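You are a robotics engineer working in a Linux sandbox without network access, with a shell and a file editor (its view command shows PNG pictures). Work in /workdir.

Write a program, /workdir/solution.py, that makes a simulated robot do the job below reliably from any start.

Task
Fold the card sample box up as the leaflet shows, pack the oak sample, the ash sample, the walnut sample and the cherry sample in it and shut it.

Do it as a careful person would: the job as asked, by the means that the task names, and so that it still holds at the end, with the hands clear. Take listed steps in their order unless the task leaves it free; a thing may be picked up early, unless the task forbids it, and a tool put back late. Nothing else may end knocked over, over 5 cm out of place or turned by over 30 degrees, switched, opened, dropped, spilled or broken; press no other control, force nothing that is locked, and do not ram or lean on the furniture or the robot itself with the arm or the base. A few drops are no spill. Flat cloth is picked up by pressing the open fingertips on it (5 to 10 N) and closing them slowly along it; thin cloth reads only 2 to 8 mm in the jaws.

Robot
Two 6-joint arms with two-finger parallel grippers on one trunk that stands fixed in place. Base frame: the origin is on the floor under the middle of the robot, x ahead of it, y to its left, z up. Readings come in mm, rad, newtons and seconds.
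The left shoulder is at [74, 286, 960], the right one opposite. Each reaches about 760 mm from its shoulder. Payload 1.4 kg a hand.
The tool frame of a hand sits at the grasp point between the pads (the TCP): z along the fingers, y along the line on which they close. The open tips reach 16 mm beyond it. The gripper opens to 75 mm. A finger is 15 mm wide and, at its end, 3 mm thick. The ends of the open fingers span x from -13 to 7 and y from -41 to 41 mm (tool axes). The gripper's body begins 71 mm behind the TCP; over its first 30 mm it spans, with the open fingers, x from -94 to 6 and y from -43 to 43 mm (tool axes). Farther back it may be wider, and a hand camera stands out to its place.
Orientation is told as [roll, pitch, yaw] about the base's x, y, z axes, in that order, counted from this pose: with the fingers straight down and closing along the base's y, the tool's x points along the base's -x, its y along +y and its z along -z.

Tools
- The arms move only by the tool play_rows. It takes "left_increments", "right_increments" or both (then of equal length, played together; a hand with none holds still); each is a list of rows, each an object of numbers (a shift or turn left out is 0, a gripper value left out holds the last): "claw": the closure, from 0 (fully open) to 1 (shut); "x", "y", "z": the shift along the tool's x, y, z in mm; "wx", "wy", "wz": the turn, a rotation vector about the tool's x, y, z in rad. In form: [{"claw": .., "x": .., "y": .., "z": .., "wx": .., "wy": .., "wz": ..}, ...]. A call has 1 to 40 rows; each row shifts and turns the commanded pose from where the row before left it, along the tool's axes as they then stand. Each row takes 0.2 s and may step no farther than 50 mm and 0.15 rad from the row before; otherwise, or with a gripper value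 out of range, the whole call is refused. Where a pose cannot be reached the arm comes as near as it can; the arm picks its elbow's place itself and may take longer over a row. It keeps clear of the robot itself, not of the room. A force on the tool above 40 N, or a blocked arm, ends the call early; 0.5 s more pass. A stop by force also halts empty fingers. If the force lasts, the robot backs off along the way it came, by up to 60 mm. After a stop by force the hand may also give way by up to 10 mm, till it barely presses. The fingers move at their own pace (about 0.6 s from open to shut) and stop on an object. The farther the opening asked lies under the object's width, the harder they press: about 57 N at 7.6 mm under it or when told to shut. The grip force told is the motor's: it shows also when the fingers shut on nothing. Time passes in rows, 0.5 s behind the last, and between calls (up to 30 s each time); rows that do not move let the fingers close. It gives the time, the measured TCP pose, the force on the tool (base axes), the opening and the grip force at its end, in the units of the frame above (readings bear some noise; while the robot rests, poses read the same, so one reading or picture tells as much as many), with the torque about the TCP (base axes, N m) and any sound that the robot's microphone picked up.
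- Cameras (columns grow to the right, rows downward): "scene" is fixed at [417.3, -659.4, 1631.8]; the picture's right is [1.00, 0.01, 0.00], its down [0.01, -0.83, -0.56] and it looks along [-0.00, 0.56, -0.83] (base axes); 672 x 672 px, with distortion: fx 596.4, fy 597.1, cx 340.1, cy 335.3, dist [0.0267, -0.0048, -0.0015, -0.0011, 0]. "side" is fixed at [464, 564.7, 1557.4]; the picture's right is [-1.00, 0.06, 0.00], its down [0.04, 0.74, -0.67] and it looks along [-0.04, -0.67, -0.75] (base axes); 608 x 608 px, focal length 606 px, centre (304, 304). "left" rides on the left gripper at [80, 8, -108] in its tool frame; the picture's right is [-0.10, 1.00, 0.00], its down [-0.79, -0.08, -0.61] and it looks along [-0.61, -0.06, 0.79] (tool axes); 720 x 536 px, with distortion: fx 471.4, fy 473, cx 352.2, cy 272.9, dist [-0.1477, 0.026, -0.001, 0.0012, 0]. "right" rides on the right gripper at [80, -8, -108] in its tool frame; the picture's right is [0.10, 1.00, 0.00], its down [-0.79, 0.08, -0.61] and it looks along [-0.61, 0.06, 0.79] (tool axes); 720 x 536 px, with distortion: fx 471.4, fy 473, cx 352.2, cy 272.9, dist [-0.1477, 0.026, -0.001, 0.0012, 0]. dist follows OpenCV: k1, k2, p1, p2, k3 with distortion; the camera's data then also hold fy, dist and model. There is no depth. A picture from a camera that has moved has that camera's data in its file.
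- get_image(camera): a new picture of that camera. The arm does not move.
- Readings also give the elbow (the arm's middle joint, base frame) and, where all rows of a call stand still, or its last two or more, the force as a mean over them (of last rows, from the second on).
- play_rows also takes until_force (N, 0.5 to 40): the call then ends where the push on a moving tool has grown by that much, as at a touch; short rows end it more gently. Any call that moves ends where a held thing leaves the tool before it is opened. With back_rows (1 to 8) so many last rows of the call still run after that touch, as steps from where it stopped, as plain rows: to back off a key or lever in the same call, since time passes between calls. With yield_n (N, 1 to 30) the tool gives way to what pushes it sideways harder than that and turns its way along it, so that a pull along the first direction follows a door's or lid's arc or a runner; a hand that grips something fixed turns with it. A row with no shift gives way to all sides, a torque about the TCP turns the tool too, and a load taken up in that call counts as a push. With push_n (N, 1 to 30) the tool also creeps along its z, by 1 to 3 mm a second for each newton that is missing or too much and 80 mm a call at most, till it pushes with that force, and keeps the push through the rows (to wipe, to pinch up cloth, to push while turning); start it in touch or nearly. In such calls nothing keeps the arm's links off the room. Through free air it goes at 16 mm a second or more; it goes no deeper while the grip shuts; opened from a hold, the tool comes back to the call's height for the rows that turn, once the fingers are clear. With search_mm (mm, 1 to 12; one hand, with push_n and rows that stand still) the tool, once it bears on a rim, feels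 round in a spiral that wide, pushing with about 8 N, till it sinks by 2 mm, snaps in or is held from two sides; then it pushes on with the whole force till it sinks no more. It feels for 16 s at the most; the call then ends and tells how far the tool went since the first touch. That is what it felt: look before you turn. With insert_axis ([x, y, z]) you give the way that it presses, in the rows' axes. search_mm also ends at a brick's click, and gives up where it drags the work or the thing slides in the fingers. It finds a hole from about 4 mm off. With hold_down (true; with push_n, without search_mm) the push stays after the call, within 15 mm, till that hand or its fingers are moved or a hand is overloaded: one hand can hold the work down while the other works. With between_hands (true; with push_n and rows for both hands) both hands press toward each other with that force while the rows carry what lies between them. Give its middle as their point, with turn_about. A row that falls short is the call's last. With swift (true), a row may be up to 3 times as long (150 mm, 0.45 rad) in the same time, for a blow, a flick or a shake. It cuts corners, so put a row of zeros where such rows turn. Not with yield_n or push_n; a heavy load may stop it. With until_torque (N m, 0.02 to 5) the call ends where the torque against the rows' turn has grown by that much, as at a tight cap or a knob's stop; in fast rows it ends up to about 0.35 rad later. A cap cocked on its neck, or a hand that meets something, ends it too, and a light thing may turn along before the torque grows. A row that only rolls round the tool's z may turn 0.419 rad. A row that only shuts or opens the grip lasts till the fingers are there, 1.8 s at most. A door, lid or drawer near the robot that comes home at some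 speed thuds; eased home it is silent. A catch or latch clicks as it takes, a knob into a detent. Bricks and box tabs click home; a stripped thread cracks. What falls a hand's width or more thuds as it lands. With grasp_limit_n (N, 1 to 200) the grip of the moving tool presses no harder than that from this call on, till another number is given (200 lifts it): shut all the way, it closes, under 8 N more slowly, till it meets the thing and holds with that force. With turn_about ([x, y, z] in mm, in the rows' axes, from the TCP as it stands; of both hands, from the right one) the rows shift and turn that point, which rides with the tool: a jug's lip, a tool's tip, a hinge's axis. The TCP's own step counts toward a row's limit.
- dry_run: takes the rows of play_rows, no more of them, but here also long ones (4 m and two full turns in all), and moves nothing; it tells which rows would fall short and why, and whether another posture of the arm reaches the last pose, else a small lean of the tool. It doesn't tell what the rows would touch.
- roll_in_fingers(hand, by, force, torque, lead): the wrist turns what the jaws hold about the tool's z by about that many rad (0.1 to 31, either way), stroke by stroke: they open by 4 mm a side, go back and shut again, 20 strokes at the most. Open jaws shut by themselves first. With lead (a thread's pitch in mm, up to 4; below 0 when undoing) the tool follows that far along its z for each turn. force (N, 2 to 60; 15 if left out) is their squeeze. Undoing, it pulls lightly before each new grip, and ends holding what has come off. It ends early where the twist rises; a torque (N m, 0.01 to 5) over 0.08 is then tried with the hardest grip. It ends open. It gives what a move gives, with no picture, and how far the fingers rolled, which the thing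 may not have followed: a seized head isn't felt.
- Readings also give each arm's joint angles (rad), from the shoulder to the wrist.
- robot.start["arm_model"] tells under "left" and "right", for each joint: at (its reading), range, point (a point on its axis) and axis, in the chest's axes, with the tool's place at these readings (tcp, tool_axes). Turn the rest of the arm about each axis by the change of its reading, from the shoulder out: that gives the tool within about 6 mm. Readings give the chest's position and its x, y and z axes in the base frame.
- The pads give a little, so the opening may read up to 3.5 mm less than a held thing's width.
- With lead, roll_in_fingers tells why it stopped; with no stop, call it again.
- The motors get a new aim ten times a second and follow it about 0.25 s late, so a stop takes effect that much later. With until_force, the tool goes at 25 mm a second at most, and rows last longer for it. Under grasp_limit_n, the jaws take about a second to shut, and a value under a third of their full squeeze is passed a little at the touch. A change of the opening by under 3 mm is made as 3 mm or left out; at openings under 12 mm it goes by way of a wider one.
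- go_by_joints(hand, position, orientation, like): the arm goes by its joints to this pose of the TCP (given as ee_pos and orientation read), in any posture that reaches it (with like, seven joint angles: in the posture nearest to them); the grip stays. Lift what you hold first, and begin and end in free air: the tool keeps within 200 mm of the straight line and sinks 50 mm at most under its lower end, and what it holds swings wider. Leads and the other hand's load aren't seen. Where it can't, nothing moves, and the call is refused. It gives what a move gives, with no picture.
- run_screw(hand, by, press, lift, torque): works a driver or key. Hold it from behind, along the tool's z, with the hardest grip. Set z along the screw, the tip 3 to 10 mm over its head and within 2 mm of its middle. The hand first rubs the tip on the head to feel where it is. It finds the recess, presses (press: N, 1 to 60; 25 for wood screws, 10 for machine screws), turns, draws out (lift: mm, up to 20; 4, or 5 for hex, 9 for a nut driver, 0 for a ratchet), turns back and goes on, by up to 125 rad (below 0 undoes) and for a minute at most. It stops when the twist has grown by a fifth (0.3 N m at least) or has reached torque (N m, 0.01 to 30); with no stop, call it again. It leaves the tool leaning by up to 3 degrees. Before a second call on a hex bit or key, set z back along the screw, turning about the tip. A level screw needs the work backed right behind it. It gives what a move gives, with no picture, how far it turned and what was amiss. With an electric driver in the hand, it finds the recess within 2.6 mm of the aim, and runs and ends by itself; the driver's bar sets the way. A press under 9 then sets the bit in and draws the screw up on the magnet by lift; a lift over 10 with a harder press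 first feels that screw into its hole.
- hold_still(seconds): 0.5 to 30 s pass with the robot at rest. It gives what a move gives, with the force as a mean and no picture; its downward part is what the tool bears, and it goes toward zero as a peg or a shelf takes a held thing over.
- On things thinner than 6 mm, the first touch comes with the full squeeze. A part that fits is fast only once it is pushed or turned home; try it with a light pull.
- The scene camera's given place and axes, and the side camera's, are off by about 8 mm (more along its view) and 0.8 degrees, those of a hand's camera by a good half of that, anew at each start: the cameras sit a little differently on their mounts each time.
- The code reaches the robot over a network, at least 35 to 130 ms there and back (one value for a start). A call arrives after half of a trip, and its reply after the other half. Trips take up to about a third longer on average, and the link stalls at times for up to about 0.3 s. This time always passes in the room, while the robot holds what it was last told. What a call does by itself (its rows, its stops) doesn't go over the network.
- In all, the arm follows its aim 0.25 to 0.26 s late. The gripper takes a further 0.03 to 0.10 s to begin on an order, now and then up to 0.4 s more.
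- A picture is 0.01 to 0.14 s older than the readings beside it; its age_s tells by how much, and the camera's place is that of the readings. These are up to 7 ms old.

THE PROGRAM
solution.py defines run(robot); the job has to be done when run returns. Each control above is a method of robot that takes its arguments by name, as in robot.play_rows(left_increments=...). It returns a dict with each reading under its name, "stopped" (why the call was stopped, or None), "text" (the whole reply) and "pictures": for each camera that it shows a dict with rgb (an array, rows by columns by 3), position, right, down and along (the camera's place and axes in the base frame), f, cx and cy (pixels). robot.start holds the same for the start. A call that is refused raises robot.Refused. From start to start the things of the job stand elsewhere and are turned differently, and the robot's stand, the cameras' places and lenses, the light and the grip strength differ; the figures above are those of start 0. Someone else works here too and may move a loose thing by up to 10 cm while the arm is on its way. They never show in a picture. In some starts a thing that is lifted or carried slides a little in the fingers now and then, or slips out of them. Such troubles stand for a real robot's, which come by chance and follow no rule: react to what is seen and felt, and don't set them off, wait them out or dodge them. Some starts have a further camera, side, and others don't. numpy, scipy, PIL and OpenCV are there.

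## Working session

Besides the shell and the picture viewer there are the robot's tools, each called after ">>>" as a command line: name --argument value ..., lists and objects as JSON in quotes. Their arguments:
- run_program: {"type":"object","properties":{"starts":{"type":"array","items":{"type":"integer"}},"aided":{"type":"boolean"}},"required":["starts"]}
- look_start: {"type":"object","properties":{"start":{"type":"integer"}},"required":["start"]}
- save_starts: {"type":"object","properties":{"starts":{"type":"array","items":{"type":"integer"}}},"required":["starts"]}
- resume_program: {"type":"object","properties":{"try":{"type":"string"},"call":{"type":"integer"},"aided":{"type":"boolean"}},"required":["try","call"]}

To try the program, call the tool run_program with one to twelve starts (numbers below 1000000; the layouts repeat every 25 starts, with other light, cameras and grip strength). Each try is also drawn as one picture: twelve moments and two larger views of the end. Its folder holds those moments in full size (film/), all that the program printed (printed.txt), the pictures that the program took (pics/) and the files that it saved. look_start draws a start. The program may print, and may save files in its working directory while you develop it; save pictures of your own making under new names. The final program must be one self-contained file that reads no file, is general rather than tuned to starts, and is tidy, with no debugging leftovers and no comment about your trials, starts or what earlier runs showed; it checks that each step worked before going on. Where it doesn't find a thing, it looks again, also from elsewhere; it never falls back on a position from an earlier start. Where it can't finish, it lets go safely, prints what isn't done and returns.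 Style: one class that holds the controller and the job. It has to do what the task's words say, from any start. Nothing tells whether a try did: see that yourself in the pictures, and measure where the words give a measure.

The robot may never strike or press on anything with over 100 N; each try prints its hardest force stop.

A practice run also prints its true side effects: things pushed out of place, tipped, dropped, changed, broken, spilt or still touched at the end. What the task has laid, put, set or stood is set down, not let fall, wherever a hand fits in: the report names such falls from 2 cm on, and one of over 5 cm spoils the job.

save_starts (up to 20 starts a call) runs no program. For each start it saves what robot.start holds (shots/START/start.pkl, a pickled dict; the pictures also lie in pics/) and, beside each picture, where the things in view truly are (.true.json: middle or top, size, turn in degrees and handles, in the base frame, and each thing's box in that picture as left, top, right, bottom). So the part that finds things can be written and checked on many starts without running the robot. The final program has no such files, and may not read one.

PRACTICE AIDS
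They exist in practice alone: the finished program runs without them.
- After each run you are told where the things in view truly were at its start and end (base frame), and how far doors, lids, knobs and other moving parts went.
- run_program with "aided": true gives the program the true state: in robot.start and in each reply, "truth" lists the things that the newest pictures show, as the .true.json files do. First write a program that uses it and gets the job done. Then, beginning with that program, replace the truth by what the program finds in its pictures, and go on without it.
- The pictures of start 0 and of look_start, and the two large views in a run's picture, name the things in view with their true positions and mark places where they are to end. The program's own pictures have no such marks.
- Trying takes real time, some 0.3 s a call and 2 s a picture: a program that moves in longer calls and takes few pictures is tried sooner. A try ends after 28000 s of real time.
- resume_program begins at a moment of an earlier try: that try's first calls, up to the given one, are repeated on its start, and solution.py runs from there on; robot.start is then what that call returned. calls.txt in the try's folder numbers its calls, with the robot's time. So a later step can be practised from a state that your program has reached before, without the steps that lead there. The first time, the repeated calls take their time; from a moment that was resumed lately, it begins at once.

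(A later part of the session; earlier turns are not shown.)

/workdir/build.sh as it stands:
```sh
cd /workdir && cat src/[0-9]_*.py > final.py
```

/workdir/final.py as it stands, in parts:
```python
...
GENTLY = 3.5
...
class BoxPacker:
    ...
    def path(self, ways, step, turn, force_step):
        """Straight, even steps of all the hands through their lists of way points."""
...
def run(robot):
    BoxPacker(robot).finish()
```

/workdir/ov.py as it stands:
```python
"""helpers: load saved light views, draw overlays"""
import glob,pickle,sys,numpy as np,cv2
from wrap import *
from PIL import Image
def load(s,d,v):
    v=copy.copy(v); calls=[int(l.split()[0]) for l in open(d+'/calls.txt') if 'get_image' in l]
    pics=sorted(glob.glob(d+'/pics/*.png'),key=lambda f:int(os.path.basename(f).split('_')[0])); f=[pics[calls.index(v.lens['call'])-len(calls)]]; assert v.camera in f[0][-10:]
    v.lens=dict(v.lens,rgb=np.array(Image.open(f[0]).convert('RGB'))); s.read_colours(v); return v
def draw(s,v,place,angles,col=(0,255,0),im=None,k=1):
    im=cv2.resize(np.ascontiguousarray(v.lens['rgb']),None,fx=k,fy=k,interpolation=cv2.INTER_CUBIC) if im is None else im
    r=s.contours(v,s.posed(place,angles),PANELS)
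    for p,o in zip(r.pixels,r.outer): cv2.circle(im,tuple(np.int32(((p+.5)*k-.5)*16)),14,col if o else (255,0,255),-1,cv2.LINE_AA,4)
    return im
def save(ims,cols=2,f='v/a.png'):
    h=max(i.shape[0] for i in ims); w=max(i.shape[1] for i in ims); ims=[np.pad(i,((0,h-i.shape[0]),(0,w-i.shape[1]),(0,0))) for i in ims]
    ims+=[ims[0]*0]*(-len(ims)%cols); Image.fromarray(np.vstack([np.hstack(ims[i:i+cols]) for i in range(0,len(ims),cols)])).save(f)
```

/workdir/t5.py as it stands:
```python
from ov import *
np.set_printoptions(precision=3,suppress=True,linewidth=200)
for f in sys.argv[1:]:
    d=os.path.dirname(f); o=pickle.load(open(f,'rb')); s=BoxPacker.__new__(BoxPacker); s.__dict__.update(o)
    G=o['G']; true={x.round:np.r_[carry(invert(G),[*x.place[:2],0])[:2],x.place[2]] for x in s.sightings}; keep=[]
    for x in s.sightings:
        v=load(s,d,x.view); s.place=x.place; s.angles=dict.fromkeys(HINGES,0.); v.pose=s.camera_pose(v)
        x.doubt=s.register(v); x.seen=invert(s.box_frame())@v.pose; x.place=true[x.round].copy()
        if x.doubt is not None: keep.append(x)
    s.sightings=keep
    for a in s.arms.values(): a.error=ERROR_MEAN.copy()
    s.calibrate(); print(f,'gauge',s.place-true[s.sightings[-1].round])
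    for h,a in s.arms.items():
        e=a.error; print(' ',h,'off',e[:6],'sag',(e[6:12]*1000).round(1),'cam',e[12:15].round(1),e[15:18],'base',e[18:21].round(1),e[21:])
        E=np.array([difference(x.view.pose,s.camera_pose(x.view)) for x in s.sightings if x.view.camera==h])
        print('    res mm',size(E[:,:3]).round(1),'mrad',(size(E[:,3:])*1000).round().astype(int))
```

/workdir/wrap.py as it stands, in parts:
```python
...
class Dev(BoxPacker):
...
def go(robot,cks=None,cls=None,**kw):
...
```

>>> run_program --starts '[1,2,3,5,8,12,16,19]' --aided true

```text
start 1: the program crashed; ended at 0 s after 0 calls; force stops 0; side effects: none; picture: runs/059_start1/film.png
truly, at the start (base frame, mm): card sample box middle [467.0, 1.0, 741.0], turned -1.0 degrees; oak sample middle [578.0, -382.0, 748.0], turned 118.0 degrees; card sample box inside top [467.0, 3.0, 743.0], turned -1.0 degrees; ash sample middle [425.0, -283.0, 748.0], turned -22.0 degrees; walnut sample middle [309.0, 160.0, 748.0], turned -68.0 degrees; cherry sample middle [510.0, 429.0, 748.0], turned 1.0 degrees; card sample box left back ear middle [352.0, 102.0, 741.0], turned to 0.0 degrees (shut 90.0, open 0.0); card sample box left side middle [351.0, 2.0, 741.0], turned to 0.0 degrees (shut 90.0, open 0.0); card sample box left lid wing middle [363.0, 201.0, 741.0], turned to 0.0 degrees (shut 90.0, open 0.0); card sample box back wall middle [467.0, 102.0, 741.0], turned to -0.0 degrees (shut 90.0, open 0.0); card sample box left front ear middle [350.0, -101.0, 741.0], turned to -0.0 degrees (shut 90.0, open 0.0); card sample box lid middle [468.0, 197.0, 741.0], turned to 0.0 degrees (shut 90.0, open 0.0); card sample box wall top middle [465.0, -127.0, 741.0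], turned to -0.0 degrees (shut 90.0, open 0.0); card sample box inner wall middle [465.0, -154.0, 741.0], turned to 0.0 degrees (shut 90.0, open 0.0); card sample box front wall middle [466.0, -100.0, 741.0], turned to -0.0 degrees (shut 90.0, open 0.0); card sample box lid flap middle [469.0, 288.0, 741.0], turned to 0.0 degrees (shut 90.0, open 0.0)
truly, at the end (base frame, mm): card sample box middle [467.0, 1.0, 741.0], turned -1.0 degrees; oak sample middle [578.0, -382.0, 748.0], turned 118.0 degrees; card sample box inside top [467.0, 3.0, 743.0], turned -1.0 degrees; ash sample middle [425.0, -283.0, 748.0], turned -22.0 degrees; walnut sample middle [309.0, 160.0, 748.0], turned -68.0 degrees; cherry sample middle [510.0, 429.0, 748.0], turned 1.0 degrees; card sample box left back ear middle [352.0, 102.0, 741.0], turned to 0.0 degrees (shut 90.0, open 0.0); card sample box left side middle [351.0, 2.0, 741.0], turned to 0.0 degrees (shut 90.0, open 0.0); card sample box left lid wing middle [363.0, 201.0, 741.0], turned to 0.0 degrees (shut 90.0, open 0.0); card sample box back wall middle [467.0, 102.0, 741.0], turned to -0.0 degrees (shut 90.0, open 0.0); card sample box left front ear middle [350.0, -101.0, 741.0], turned to -0.0 degrees (shut 90.0, open 0.0); card sample box lid middle [468.0, 197.0, 741.0], turned to 0.0 degrees (shut 90.0, open 0.0); card sample box wall top middle [465.0, -127.0, 741.0], turned to -0.0 degrees (shut 90.0, open 0.0); card sample box inner wall middle [465.0, -154.0, 741.0], turned to 0.0 degrees (shut 90.0, open 0.0); card sample box front wall middle [466.0, -100.0, 741.0], turned to -0.0 degrees (shut 90.0, open 0.0); card sample box lid flap middle [469.0, 288.0, 741.0], turned to 0.0 degrees (shut 90.0, open 0.0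)
truly, parts that move: card sample box left back ear turns from 90 (shut) to 0 (open) degrees: 0 at the start, 0 to 0 on the way, 0 at the end; card sample box left side turns from 90 (shut) to 0 (open) degrees: 0 at the start, 0 to 0 on the way, 0 at the end; card sample box left lid wing turns from 90 (shut) to 0 (open) degrees: 0 at the start, 0 to 0 on the way, 0 at the end; card sample box back wall turns from 90 (shut) to 0 (open) degrees: -0 at the start, -0 to -0 on the way, -0 at the end; card sample box left front ear turns from 90 (shut) to 0 (open) degrees: -0 at the start, -0 to -0 on the way, -0 at the end; card sample box lid turns from 90 (shut) to 0 (open) degrees: 0 at the start, 0 to 0 on the way, 0 at the end; card sample box wall top turns from 90 (shut) to 0 (open) degrees: -0 at the start, -0 to -0 on the way, -0 at the end; card sample box inner wall turns from 90 (shut) to 0 (open) degrees: 0 at the start, 0 to 0 on the way, 0 at the end
Traceback (most recent call last):
  File "solution.py", line 1, in <module>
    from wrap import go
ModuleNotFoundError: No module named 'wrap'

start 2: the program crashed; ended at 0 s after 0 calls; force stops 0; side effects: none; picture: runs/059_start2/film.png
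truly, at the start (base frame, mm): card sample box middle [457.0, -10.0, 741.0], turned 10.0 degrees; oak sample middle [637.0, -257.0, 748.0], turned 111.0 degrees; card sample box inside top [457.0, -9.0, 743.0], turned 10.0 degrees; ash sample middle [428.0, -258.0, 748.0], turned 161.0 degrees; walnut sample middle [479.0, 378.0, 748.0], turned 49.0 degrees; cherry sample middle [379.0, 437.0, 748.0], turned 38.0 degrees; card sample box left lid wing middle [319.0, 168.0, 741.0], turned to 0.0 degrees (shut 90.0, open 0.0); card sample box left back ear middle [326.0, 68.0, 741.0], turned to 0.0 degrees (shut 90.0, open 0.0); card sample box lid middle [423.0, 183.0, 741.0], turned to 0.0 degrees (shut 90.0, open 0.0); card sample box lid flap middle [407.0, 273.0, 741.0], turned to 0.0 degrees (shut 90.0, open 0.0); card sample box back wall middle [440.0, 89.0, 741.0], turned to -0.0 degrees (shut 90.0, open 0.0); card sample box left side middle [343.0, -30.0, 741.0], turned to 0.0 degrees (shut 90.0, open 0.0); card sample box right lid wing middle [526.0, 204.0, 741.0], turned to 0.0 degrees (shut 90.0, open 0.0); card sample box right back ear middle [553.0, 109.0, 741.0], turned to 0.0 degrees (shut 90.0, open 0.0); card sample box left front ear middle [362.0, -131.0, 741.0], turned to -0.0 degrees (shut 90.0, open 0.0); card sample box right side middle [571.0, 10.0, 741.0], turned to 0.0 degrees (shut 90.0, open 0.0)
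truly, at the end (base frame, mm): card sample box middle [457.0, -10.0, 741.0], turned 10.0 degrees; oak sample middle [637.0, -257.0, 748.0], turned 111.0 degrees; card sample box inside top [457.0, -9.0, 743.0], turned 10.0 degrees; ash sample middle [428.0, -258.0, 748.0], turned 161.0 degrees; walnut sample middle [479.0, 378.0, 748.0], turned 49.0 degrees; cherry sample middle [379.0, 437.0, 748.0], turned 38.0 degrees; card sample box left lid wing middle [319.0, 168.0, 741.0], turned to 0.0 degrees (shut 90.0, open 0.0); card sample box left back ear middle [326.0, 68.0, 741.0], turned to 0.0 degrees (shut 90.0, open 0.0); card sample box lid middle [423.0, 183.0, 741.0], turned to 0.0 degrees (shut 90.0, open 0.0); card sample box lid flap middle [407.0, 273.0, 741.0], turned to 0.0 degrees (shut 90.0, open 0.0); card sample box back wall middle [440.0, 89.0, 741.0], turned to -0.0 degrees (shut 90.0, open 0.0); card sample box left side middle [343.0, -30.0, 741.0], turned to 0.0 degrees (shut 90.0, open 0.0); card sample box right lid wing middle [526.0, 204.0, 741.0], turned to 0.0 degrees (shut 90.0, open 0.0); card sample box right back ear middle [553.0, 109.0, 741.0], turned to 0.0 degrees (shut 90.0, open 0.0); card sample box left front ear middle [362.0, -131.0, 741.0], turned to -0.0 degrees (shut 90.0, open 0.0); card sample box right side middle [571.0, 10.0, 741.0], turned to 0.0 degrees (shut 90.0, open 0.0)
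truly, parts that move: card sample box left lid wing turns from 90 (shut) to 0 (open) degrees: 0 at the start, 0 to 0 on the way, 0 at the end; card sample box left back ear turns from 90 (shut) to 0 (open) degrees: 0 at the start, 0 to 0 on the way, 0 at the end; card sample box lid turns from 90 (shut) to 0 (open) degrees: 0 at the start, 0 to 0 on the way, 0 at the end; card sample box lid flap turns from 90 (shut) to 0 (open) degrees: 0 at the start, 0 to 0 on the way, 0 at the end; card sample box back wall turns from 90 (shut) to 0 (open) degrees: -0 at the start, -0 to -0 on the way, -0 at the end; card sample box left side turns from 90 (shut) to 0 (open) degrees: 0 at the start, 0 to 0 on the way, 0 at the end; card sample box right lid wing turns from 90 (shut) to 0 (open) degrees: 0 at the start, 0 to 0 on the way, 0 at the end; card sample box right back ear turns from 90 (shut) to 0 (open) degrees: 0 at the start, 0 to 0 on the way, 0 at the end
Traceback (most recent call last):
  File "solution.py", line 1, in <module>
    from wrap import go
ModuleNotFoundError: No module named 'wrap'

start 3: the program crashed; ended at 0 s after 0 calls; force stops 0; side effects: none; picture: runs/059_start3/film.png
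truly, at the start (base frame, mm): card sample box middle [392.0, -55.0, 741.0], turned 15.0 degrees; oak sample middle [589.0, -384.0, 748.0], turned 150.0 degrees; card sample box inside top [392.0, -53.0, 743.0], turned 15.0 degrees; ash sample middle [473.0, -299.0, 748.0], turned 1.0 degrees; walnut sample middle [297.0, 332.0, 748.0], turned -18.0 degrees; cherry sample middle [521.0, 434.0, 748.0], turned 94.0 degrees; card sample box left side middle [281.0, -84.0, 741.0], turned to 0.0 degrees (shut 90.0, open 0.0); card sample box left front ear middle [307.0, -183.0, 741.0], turned to -0.0 degrees (shut 90.0, open 0.0); card sample box lid middle [343.0, 135.0, 741.0], turned to -0.0 degrees (shut 90.0, open 0.0); card sample box left lid wing middle [240.0, 111.0, 741.0], turned to 0.0 degrees (shut 90.0, open 0.0); card sample box front wall middle [418.0, -152.0, 741.0], turned to -0.0 degrees (shut 90.0, open 0.0); card sample box left back ear middle [255.0, 13.0, 741.0], turned to 0.0 degrees (shut 90.0, open 0.0); card sample box lid flap middle [320.0, 223.0, 741.0], turned to 0.0 degrees (shut 90.0, open 0.0); card sample box wall top middle [425.0, -179.0, 741.0], turned to -0.0 degrees (shut 90.0, open 0.0); card sample box back wall middle [367.0, 43.0, 741.0], turned to -0.0 degrees (shut 90.0, open 0.0); card sample box inner wall middle [432.0, -205.0, 741.0], turned to -0.0 degrees (shut 90.0, open 0.0)
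truly, at the end (base frame, mm): card sample box middle [392.0, -55.0, 741.0], turned 15.0 degrees; oak sample middle [589.0, -384.0, 748.0], turned 150.0 degrees; card sample box inside top [392.0, -53.0, 743.0], turned 15.0 degrees; ash sample middle [473.0, -299.0, 748.0], turned 1.0 degrees; walnut sample middle [297.0, 332.0, 748.0], turned -18.0 degrees; cherry sample middle [521.0, 434.0, 748.0], turned 94.0 degrees; card sample box left side middle [281.0, -84.0, 741.0], turned to 0.0 degrees (shut 90.0, open 0.0); card sample box left front ear middle [307.0, -183.0, 741.0], turned to -0.0 degrees (shut 90.0, open 0.0); card sample box lid middle [343.0, 135.0, 741.0], turned to -0.0 degrees (shut 90.0, open 0.0); card sample box left lid wing middle [240.0, 111.0, 741.0], turned to 0.0 degrees (shut 90.0, open 0.0); card sample box front wall middle [418.0, -152.0, 741.0], turned to -0.0 degrees (shut 90.0, open 0.0); card sample box left back ear middle [255.0, 13.0, 741.0], turned to 0.0 degrees (shut 90.0, open 0.0); card sample box lid flap middle [320.0, 223.0, 741.0], turned to 0.0 degrees (shut 90.0, open 0.0); card sample box wall top middle [425.0, -179.0, 741.0], turned to -0.0 degrees (shut 90.0, open 0.0); card sample box back wall middle [367.0, 43.0, 741.0], turned to -0.0 degrees (shut 90.0, open 0.0); card sample box inner wall middle [432.0, -205.0, 741.0], turned to -0.0 degrees (shut 90.0, open 0.0)
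truly, parts that move: card sample box left side turns from 90 (shut) to 0 (open) degrees: 0 at the start, 0 to 0 on the way, 0 at the end; card sample box left front ear turns from 90 (shut) to 0 (open) degrees: -0 at the start, -0 to -0 on the way, -0 at the end; card sample box lid turns from 90 (shut) to 0 (open) degrees: -0 at the start, -0 to -0 on the way, -0 at the end; card sample box left lid wing turns from 90 (shut) to 0 (open) degrees: 0 at the start, 0 to 0 on the way, 0 at the end; card sample box front wall turns from 90 (shut) to 0 (open) degrees: -0 at the start, -0 to -0 on the way, -0 at the end; card sample box left back ear turns from 90 (shut) to 0 (open) degrees: 0 at the start, 0 to 0 on the way, 0 at the end; card sample box lid flap turns from 90 (shut) to 0 (open) degrees: 0 at the start, 0 to 0 on the way, 0 at the end; card sample box wall top turns from 90 (shut) to 0 (open) degrees: -0 at the start, -0 to -0 on the way, -0 at the end
Traceback (most recent call last):
  File "solution.py", line 1, in <module>
    from wrap import go
ModuleNotFoundError: No module named 'wrap'

start 5: the program crashed; ended at 0 s after 0 calls; force stops 0; side effects: none; picture: runs/059_start5/film.png
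truly, at the start (base frame, mm): card sample box middle [461.0, -126.0, 741.0], turned -27.0 degrees; oak sample middle [586.0, -474.0, 748.0], turned 112.0 degrees; card sample box inside top [462.0, -125.0, 743.0], turned -27.0 degrees; ash sample middle [533.0, -375.0, 748.0], turned 38.0 degrees; walnut sample middle [405.0, 203.0, 748.0], turned 171.0 degrees; cherry sample middle [630.0, 284.0, 748.0], turned -57.0 degrees; card sample box inner wall middle [392.0, -265.0, 741.0], turned to 0.0 degrees (shut 90.0, open 0.0); card sample box wall top middle [404.0, -241.0, 741.0], turned to -0.0 degrees (shut 90.0, open 0.0); card sample box front wall middle [416.0, -216.0, 741.0], turned to -0.0 degrees (shut 90.0, open 0.0); card sample box left back ear middle [403.0, 15.0, 741.0], turned to 0.0 degrees (shut 90.0, open 0.0); card sample box left front ear middle [312.0, -166.0, 741.0], turned to -0.0 degrees (shut 90.0, open 0.0); card sample box right front ear middle [518.0, -270.0, 741.0], turned to -0.0 degrees (shut 90.0, open 0.0); card sample box left side middle [358.0, -74.0, 741.0], turned to 0.0 degrees (shut 90.0, open 0.0); card sample box left lid wing middle [457.0, 99.0, 741.0], turned to 0.0 degrees (shut 90.0, open 0.0); card sample box right side middle [565.0, -178.0, 741.0], turned to 0.0 degrees (shut 90.0, open 0.0); card sample box back wall middle [507.0, -36.0, 741.0], turned to -0.0 degrees (shut 90.0, open 0.0)
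truly, at the end (base frame, mm): card sample box middle [461.0, -126.0, 741.0], turned -27.0 degrees; oak sample middle [586.0, -474.0, 748.0], turned 112.0 degrees; card sample box inside top [462.0, -125.0, 743.0], turned -27.0 degrees; ash sample middle [533.0, -375.0, 748.0], turned 38.0 degrees; walnut sample middle [405.0, 203.0, 748.0], turned 171.0 degrees; cherry sample middle [630.0, 284.0, 748.0], turned -57.0 degrees; card sample box inner wall middle [392.0, -265.0, 741.0], turned to 0.0 degrees (shut 90.0, open 0.0); card sample box wall top middle [404.0, -241.0, 741.0], turned to -0.0 degrees (shut 90.0, open 0.0); card sample box front wall middle [416.0, -216.0, 741.0], turned to -0.0 degrees (shut 90.0, open 0.0); card sample box left back ear middle [403.0, 15.0, 741.0], turned to 0.0 degrees (shut 90.0, open 0.0); card sample box left front ear middle [312.0, -166.0, 741.0], turned to -0.0 degrees (shut 90.0, open 0.0); card sample box right front ear middle [518.0, -270.0, 741.0], turned to -0.0 degrees (shut 90.0, open 0.0); card sample box left side middle [358.0, -74.0, 741.0], turned to 0.0 degrees (shut 90.0, open 0.0); card sample box left lid wing middle [457.0, 99.0, 741.0], turned to 0.0 degrees (shut 90.0, open 0.0); card sample box right side middle [565.0, -178.0, 741.0], turned to 0.0 degrees (shut 90.0, open 0.0); card sample box back wall middle [507.0, -36.0, 741.0], turned to -0.0 degrees (shut 90.0, open 0.0)
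truly, parts that move: card sample box inner wall turns from 90 (shut) to 0 (open) degrees: 0 at the start, 0 to 0 on the way, 0 at the end; card sample box wall top turns from 90 (shut) to 0 (open) degrees: -0 at the start, -0 to -0 on the way, -0 at the end; card sample box front wall turns from 90 (shut) to 0 (open) degrees: -0 at the start, -0 to -0 on the way, -0 at the end; card sample box left back ear turns from 90 (shut) to 0 (open) degrees: 0 at the start, 0 to 0 on the way, 0 at the end; card sample box left front ear turns from 90 (shut) to 0 (open) degrees: -0 at the start, -0 to -0 on the way, -0 at the end; card sample box right front ear turns from 90 (shut) to 0 (open) degrees: -0 at the start, -0 to -0 on the way, -0 at the end; card sample box left side turns from 90 (shut) to 0 (open) degrees: 0 at the start, 0 to 0 on the way, 0 at the end; card sample box left lid wing turns from 90 (shut) to 0 (open) degrees: 0 at the start, 0 to 0 on the way, 0 at the end
Traceback (most recent call last):
  File "solution.py", line 1, in <module>
    from wrap import go
ModuleNotFoundError: No module named 'wrap'

start 8: the program crashed; ended at 0 s after 0 calls; force stops 0; side effects: none; picture: runs/059_start8/film.png
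truly, at the start (base frame, mm): card sample box middle [514.0, 74.0, 741.0], turned 151.0 degrees; oak sample middle [516.0, -287.0, 748.0], turned -34.0 degrees; card sample box inside top [513.0, 72.0, 743.0], turned 151.0 degrees; ash sample middle [433.0, -335.0, 748.0], turned -87.0 degrees; walnut sample middle [417.0, 335.0, 748.0], turned -153.0 degrees; cherry sample middle [633.0, 371.0, 748.0], turned 82.0 degrees; card sample box right side middle [413.0, 129.0, 741.0], turned to 0.0 degrees (shut 90.0, open 0.0); card sample box right front ear middle [462.0, 219.0, 741.0], turned to -0.0 degrees (shut 90.0, open 0.0); card sample box right back ear middle [365.0, 41.0, 741.0], turned to 0.0 degrees (shut 90.0, open 0.0); card sample box front wall middle [562.0, 162.0, 741.0], turned to -0.0 degrees (shut 90.0, open 0.0); card sample box wall top middle [576.0, 186.0, 741.0], turned to -0.0 degrees (shut 90.0, open 0.0); card sample box inner wall middle [588.0, 210.0, 741.0], turned to 0.0 degrees (shut 90.0, open 0.0); card sample box back wall middle [466.0, -15.0, 741.0], turned to -0.0 degrees (shut 90.0, open 0.0); card sample box right lid wing middle [326.0, -51.0, 741.0], turned to 0.0 degrees (shut 90.0, open 0.0); card sample box lid middle [420.0, -98.0, 741.0], turned to 0.0 degrees (shut 90.0, open 0.0); card sample box lid flap middle [376.0, -178.0, 741.0], turned to 0.0 degrees (shut 90.0, open 0.0)
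truly, at the end (base frame, mm): card sample box middle [514.0, 74.0, 741.0], turned 151.0 degrees; oak sample middle [516.0, -287.0, 748.0], turned -34.0 degrees; card sample box inside top [513.0, 72.0, 743.0], turned 151.0 degrees; ash sample middle [433.0, -335.0, 748.0], turned -87.0 degrees; walnut sample middle [417.0, 335.0, 748.0], turned -153.0 degrees; cherry sample middle [633.0, 371.0, 748.0], turned 82.0 degrees; card sample box right side middle [413.0, 129.0, 741.0], turned to 0.0 degrees (shut 90.0, open 0.0); card sample box right front ear middle [462.0, 219.0, 741.0], turned to -0.0 degrees (shut 90.0, open 0.0); card sample box right back ear middle [365.0, 41.0, 741.0], turned to 0.0 degrees (shut 90.0, open 0.0); card sample box front wall middle [562.0, 162.0, 741.0], turned to -0.0 degrees (shut 90.0, open 0.0); card sample box wall top middle [576.0, 186.0, 741.0], turned to -0.0 degrees (shut 90.0, open 0.0); card sample box inner wall middle [588.0, 210.0, 741.0], turned to 0.0 degrees (shut 90.0, open 0.0); card sample box back wall middle [466.0, -15.0, 741.0], turned to -0.0 degrees (shut 90.0, open 0.0); card sample box right lid wing middle [326.0, -51.0, 741.0], turned to 0.0 degrees (shut 90.0, open 0.0); card sample box lid middle [420.0, -98.0, 741.0], turned to 0.0 degrees (shut 90.0, open 0.0); card sample box lid flap middle [376.0, -178.0, 741.0], turned to 0.0 degrees (shut 90.0, open 0.0)
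truly, parts that move: card sample box right side turns from 90 (shut) to 0 (open) degrees: 0 at the start, 0 to 0 on the way, 0 at the end; card sample box right front ear turns from 90 (shut) to 0 (open) degrees: -0 at the start, -0 to -0 on the way, -0 at the end; card sample box right back ear turns from 90 (shut) to 0 (open) degrees: 0 at the start, 0 to 0 on the way, 0 at the end; card sample box front wall turns from 90 (shut) to 0 (open) degrees: -0 at the start, -0 to -0 on the way, -0 at the end; card sample box wall top turns from 90 (shut) to 0 (open) degrees: -0 at the start, -0 to -0 on the way, -0 at the end; card sample box inner wall turns from 90 (shut) to 0 (open) degrees: 0 at the start, 0 to 0 on the way, 0 at the end; card sample box back wall turns from 90 (shut) to 0 (open) degrees: -0 at the start, -0 to -0 on the way, -0 at the end; card sample box right lid wing turns from 90 (shut) to 0 (open) degrees: 0 at the start, 0 to 0 on the way, 0 at the end
Traceback (most recent call last):
  File "solution.py", line 1, in <module>
    from wrap import go
ModuleNotFoundError: No module named 'wrap'

start 12: the program crashed; ended at 0 s after 0 calls; force stops 0; side effects: none; picture: runs/059_start12/film.png
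truly, at the start (base frame, mm): card sample box middle [445.0, -132.0, 741.0], turned 14.0 degrees; oak sample middle [467.0, -399.0, 748.0], turned -169.0 degrees; card sample box inside top [445.0, -130.0, 743.0], turned 14.0 degrees; ash sample middle [367.0, -400.0, 748.0], turned 130.0 degrees; walnut sample middle [411.0, 349.0, 748.0], turned 45.0 degrees; cherry sample middle [485.0, 234.0, 748.0], turned 20.0 degrees; card sample box left side middle [333.0, -160.0, 741.0], turned to 0.0 degrees (shut 90.0, open 0.0); card sample box left front ear middle [358.0, -259.0, 741.0], turned to -0.0 degrees (shut 90.0, open 0.0); card sample box front wall middle [470.0, -229.0, 741.0], turned to -0.0 degrees (shut 90.0, open 0.0); card sample box left lid wing middle [294.0, 36.0, 741.0], turned to 0.0 degrees (shut 90.0, open 0.0); card sample box left back ear middle [308.0, -63.0, 741.0], turned to 0.0 degrees (shut 90.0, open 0.0); card sample box wall top middle [477.0, -256.0, 741.0], turned to -0.0 degrees (shut 90.0, open 0.0); card sample box inner wall middle [483.0, -282.0, 741.0], turned to 0.0 degrees (shut 90.0, open 0.0); card sample box lid middle [397.0, 59.0, 741.0], turned to 0.0 degrees (shut 90.0, open 0.0); card sample box back wall middle [420.0, -34.0, 741.0], turned to -0.0 degrees (shut 90.0, open 0.0); card sample box lid flap middle [374.0, 147.0, 741.0], turned to 0.0 degrees (shut 90.0, open 0.0)
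truly, at the end (base frame, mm): card sample box middle [445.0, -132.0, 741.0], turned 14.0 degrees; oak sample middle [467.0, -399.0, 748.0], turned -169.0 degrees; card sample box inside top [445.0, -130.0, 743.0], turned 14.0 degrees; ash sample middle [367.0, -400.0, 748.0], turned 130.0 degrees; walnut sample middle [411.0, 349.0, 748.0], turned 45.0 degrees; cherry sample middle [485.0, 234.0, 748.0], turned 20.0 degrees; card sample box left side middle [333.0, -160.0, 741.0], turned to 0.0 degrees (shut 90.0, open 0.0); card sample box left front ear middle [358.0, -259.0, 741.0], turned to -0.0 degrees (shut 90.0, open 0.0); card sample box front wall middle [470.0, -229.0, 741.0], turned to -0.0 degrees (shut 90.0, open 0.0); card sample box left lid wing middle [294.0, 36.0, 741.0], turned to 0.0 degrees (shut 90.0, open 0.0); card sample box left back ear middle [308.0, -63.0, 741.0], turned to 0.0 degrees (shut 90.0, open 0.0); card sample box wall top middle [477.0, -256.0, 741.0], turned to -0.0 degrees (shut 90.0, open 0.0); card sample box inner wall middle [483.0, -282.0, 741.0], turned to 0.0 degrees (shut 90.0, open 0.0); card sample box lid middle [397.0, 59.0, 741.0], turned to 0.0 degrees (shut 90.0, open 0.0); card sample box back wall middle [420.0, -34.0, 741.0], turned to -0.0 degrees (shut 90.0, open 0.0); card sample box lid flap middle [374.0, 147.0, 741.0], turned to 0.0 degrees (shut 90.0, open 0.0)
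truly, parts that move: card sample box left side turns from 90 (shut) to 0 (open) degrees: 0 at the start, 0 to 0 on the way, 0 at the end; card sample box left front ear turns from 90 (shut) to 0 (open) degrees: -0 at the start, -0 to -0 on the way, -0 at the end; card sample box front wall turns from 90 (shut) to 0 (open) degrees: -0 at the start, -0 to -0 on the way, -0 at the end; card sample box left lid wing turns from 90 (shut) to 0 (open) degrees: 0 at the start, 0 to 0 on the way, 0 at the end; card sample box left back ear turns from 90 (shut) to 0 (open) degrees: 0 at the start, 0 to 0 on the way, 0 at the end; card sample box wall top turns from 90 (shut) to 0 (open) degrees: -0 at the start, -0 to -0 on the way, -0 at the end; card sample box inner wall turns from 90 (shut) to 0 (open) degrees: 0 at the start, 0 to 0 on the way, 0 at the end; card sample box lid turns from 90 (shut) to 0 (open) degrees: 0 at the start, 0 to 0 on the way, 0 at the end
Traceback (most recent call last):
  File "solution.py", line 1, in <module>
    from wrap import go
ModuleNotFoundError: No module named 'wrap'

start 16: the program crashed; ended at 0 s after 0 calls; force stops 0; side effects: none; picture: runs/059_start16/film.png
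truly, at the start (base frame, mm): card sample box middle [461.0, -120.0, 741.0], turned 138.0 degrees; oak sample middle [391.0, -466.0, 748.0], turned 53.0 degrees; card sample box inside top [460.0, -121.0, 743.0], turned 138.0 degrees; ash sample middle [557.0, -433.0, 748.0], turned -152.0 degrees; walnut sample middle [355.0, 116.0, 748.0], turned 178.0 degrees; cherry sample middle [472.0, 186.0, 748.0], turned -127.0 degrees; card sample box right side middle [375.0, -42.0, 741.0], turned to 0.0 degrees (shut 90.0, open 0.0); card sample box right back ear middle [308.0, -116.0, 741.0], turned to 0.0 degrees (shut 90.0, open 0.0); card sample box right front ear middle [444.0, 34.0, 741.0], turned to -0.0 degrees (shut 90.0, open 0.0); card sample box lid middle [329.0, -265.0, 741.0], turned to -0.0 degrees (shut 90.0, open 0.0); card sample box right lid wing middle [249.0, -196.0, 741.0], turned to 0.0 degrees (shut 90.0, open 0.0); card sample box back wall middle [393.0, -194.0, 741.0], turned to -0.0 degrees (shut 90.0, open 0.0); card sample box lid flap middle [267.0, -332.0, 741.0], turned to 0.0 degrees (shut 90.0, open 0.0); card sample box left lid wing middle [405.0, -338.0, 741.0], turned to 0.0 degrees (shut 90.0, open 0.0); card sample box left back ear middle [479.0, -272.0, 741.0], turned to 0.0 degrees (shut 90.0, open 0.0); card sample box front wall middle [529.0, -45.0, 741.0], turned to -0.0 degrees (shut 90.0, open 0.0)
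truly, at the end (base frame, mm): card sample box middle [461.0, -120.0, 741.0], turned 138.0 degrees; oak sample middle [391.0, -466.0, 748.0], turned 53.0 degrees; card sample box inside top [460.0, -121.0, 743.0], turned 138.0 degrees; ash sample middle [557.0, -433.0, 748.0], turned -152.0 degrees; walnut sample middle [355.0, 116.0, 748.0], turned 178.0 degrees; cherry sample middle [472.0, 186.0, 748.0], turned -127.0 degrees; card sample box right side middle [375.0, -42.0, 741.0], turned to 0.0 degrees (shut 90.0, open 0.0); card sample box right back ear middle [308.0, -116.0, 741.0], turned to 0.0 degrees (shut 90.0, open 0.0); card sample box right front ear middle [444.0, 34.0, 741.0], turned to -0.0 degrees (shut 90.0, open 0.0); card sample box lid middle [329.0, -265.0, 741.0], turned to -0.0 degrees (shut 90.0, open 0.0); card sample box right lid wing middle [249.0, -196.0, 741.0], turned to 0.0 degrees (shut 90.0, open 0.0); card sample box back wall middle [393.0, -194.0, 741.0], turned to -0.0 degrees (shut 90.0, open 0.0); card sample box lid flap middle [267.0, -332.0, 741.0], turned to 0.0 degrees (shut 90.0, open 0.0); card sample box left lid wing middle [405.0, -338.0, 741.0], turned to 0.0 degrees (shut 90.0, open 0.0); card sample box left back ear middle [479.0, -272.0, 741.0], turned to 0.0 degrees (shut 90.0, open 0.0); card sample box front wall middle [529.0, -45.0, 741.0], turned to -0.0 degrees (shut 90.0, open 0.0)
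truly, parts that move: card sample box right side turns from 90 (shut) to 0 (open) degrees: 0 at the start, 0 to 0 on the way, 0 at the end; card sample box right back ear turns from 90 (shut) to 0 (open) degrees: 0 at the start, 0 to 0 on the way, 0 at the end; card sample box right front ear turns from 90 (shut) to 0 (open) degrees: -0 at the start, -0 to -0 on the way, -0 at the end; card sample box lid turns from 90 (shut) to 0 (open) degrees: -0 at the start, -0 to -0 on the way, -0 at the end; card sample box right lid wing turns from 90 (shut) to 0 (open) degrees: 0 at the start, 0 to 0 on the way, 0 at the end; card sample box back wall turns from 90 (shut) to 0 (open) degrees: -0 at the start, -0 to -0 on the way, -0 at the end; card sample box lid flap turns from 90 (shut) to 0 (open) degrees: 0 at the start, 0 to 0 on the way, 0 at the end; card sample box left lid wing turns from 90 (shut) to 0 (open) degrees: 0 at the start, 0 to 0 on the way, 0 at the end
Traceback (most recent call last):
  File "solution.py", line 1, in <module>
    from wrap import go
ModuleNotFoundError: No module named 'wrap'

start 19: the program crashed; ended at 0 s after 0 calls; force stops 0; side effects: none; picture: runs/059_start19/film.png
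truly, at the start (base frame, mm): card sample box middle [355.0, -59.0, 741.0], turned -26.0 degrees; oak sample middle [487.0, -287.0, 748.0], turned -78.0 degrees; card sample box inside top [355.0, -57.0, 743.0], turned -26.0 degrees; ash sample middle [403.0, -425.0, 748.0], turned 176.0 degrees; walnut sample middle [336.0, 339.0, 748.0], turned -70.0 degrees; cherry sample middle [584.0, 232.0, 748.0], turned 18.0 degrees; card sample box right front ear middle [412.0, -202.0, 741.0], turned to -0.0 degrees (shut 90.0, open 0.0); card sample box left back ear middle [296.0, 82.0, 741.0], turned to 0.0 degrees (shut 90.0, open 0.0); card sample box left lid wing middle [349.0, 166.0, 741.0], turned to 0.0 degrees (shut 90.0, open 0.0); card sample box front wall middle [310.0, -149.0, 741.0], turned to -0.0 degrees (shut 90.0, open 0.0); card sample box wall top middle [298.0, -174.0, 741.0], turned to -0.0 degrees (shut 90.0, open 0.0); card sample box inner wall middle [286.0, -198.0, 741.0], turned to 0.0 degrees (shut 90.0, open 0.0); card sample box right side middle [458.0, -110.0, 741.0], turned to 0.0 degrees (shut 90.0, open 0.0); card sample box back wall middle [400.0, 31.0, 741.0], turned to -0.0 degrees (shut 90.0, open 0.0); card sample box lid middle [442.0, 117.0, 741.0], turned to 0.0 degrees (shut 90.0, open 0.0); card sample box left side middle [251.0, -7.0, 741.0], turned to 0.0 degrees (shut 90.0, open 0.0)
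truly, at the end (base frame, mm): card sample box middle [355.0, -59.0, 741.0], turned -26.0 degrees; oak sample middle [487.0, -287.0, 748.0], turned -78.0 degrees; card sample box inside top [355.0, -57.0, 743.0], turned -26.0 degrees; ash sample middle [403.0, -425.0, 748.0], turned 176.0 degrees; walnut sample middle [336.0, 339.0, 748.0], turned -70.0 degrees; cherry sample middle [584.0, 232.0, 748.0], turned 18.0 degrees; card sample box right front ear middle [412.0, -202.0, 741.0], turned to -0.0 degrees (shut 90.0, open 0.0); card sample box left back ear middle [296.0, 82.0, 741.0], turned to 0.0 degrees (shut 90.0, open 0.0); card sample box left lid wing middle [349.0, 166.0, 741.0], turned to 0.0 degrees (shut 90.0, open 0.0); card sample box front wall middle [310.0, -149.0, 741.0], turned to -0.0 degrees (shut 90.0, open 0.0); card sample box wall top middle [298.0, -174.0, 741.0], turned to -0.0 degrees (shut 90.0, open 0.0); card sample box inner wall middle [286.0, -198.0, 741.0], turned to 0.0 degrees (shut 90.0, open 0.0); card sample box right side middle [458.0, -110.0, 741.0], turned to 0.0 degrees (shut 90.0, open 0.0); card sample box back wall middle [400.0, 31.0, 741.0], turned to -0.0 degrees (shut 90.0, open 0.0); card sample box lid middle [442.0, 117.0, 741.0], turned to 0.0 degrees (shut 90.0, open 0.0); card sample box left side middle [251.0, -7.0, 741.0], turned to 0.0 degrees (shut 90.0, open 0.0)
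truly, parts that move: card sample box right front ear turns from 90 (shut) to 0 (open) degrees: -0 at the start, -0 to -0 on the way, -0 at the end; card sample box left back ear turns from 90 (shut) to 0 (open) degrees: 0 at the start, 0 to 0 on the way, 0 at the end; card sample box left lid wing turns from 90 (shut) to 0 (open) degrees: 0 at the start, 0 to 0 on the way, 0 at the end; card sample box front wall turns from 90 (shut) to 0 (open) degrees: -0 at the start, -0 to -0 on the way, -0 at the end; card sample box wall top turns from 90 (shut) to 0 (open) degrees: -0 at the start, -0 to -0 on the way, -0 at the end; card sample box inner wall turns from 90 (shut) to 0 (open) degrees: 0 at the start, 0 to 0 on the way, 0 at the end; card sample box right side turns from 90 (shut) to 0 (open) degrees: 0 at the start, 0 to 0 on the way, 0 at the end; card sample box back wall turns from 90 (shut) to 0 (open) degrees: -0 at the start, -0 to -0 on the way, -0 at the end
Traceback (most recent call last):
  File "solution.py", line 1, in <module>
    from wrap import go
ModuleNotFoundError: No module named 'wrap'
```

```bash
cd /workdir && cat > mk.sh <<'E'
# sh mk.sh 'cls=Exp,cks={..}' : build final.py and write the dev solution.py
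cd /workdir && sh build.sh && printf "import sys\nsys.path.insert(0,'/workdir')\nfrom wrap import go\nfrom exp import *\n\n\ndef run(robot):\n    go(robot,$1)\n" > solution.py && cd /tmp && python3 -c "import runpy; runpy.run_path('/workdir/solution.py')['run']" && echo ok
E
sh mk.sh cls=Exp; rm -rf runs/059_*
```

```text
ok
```

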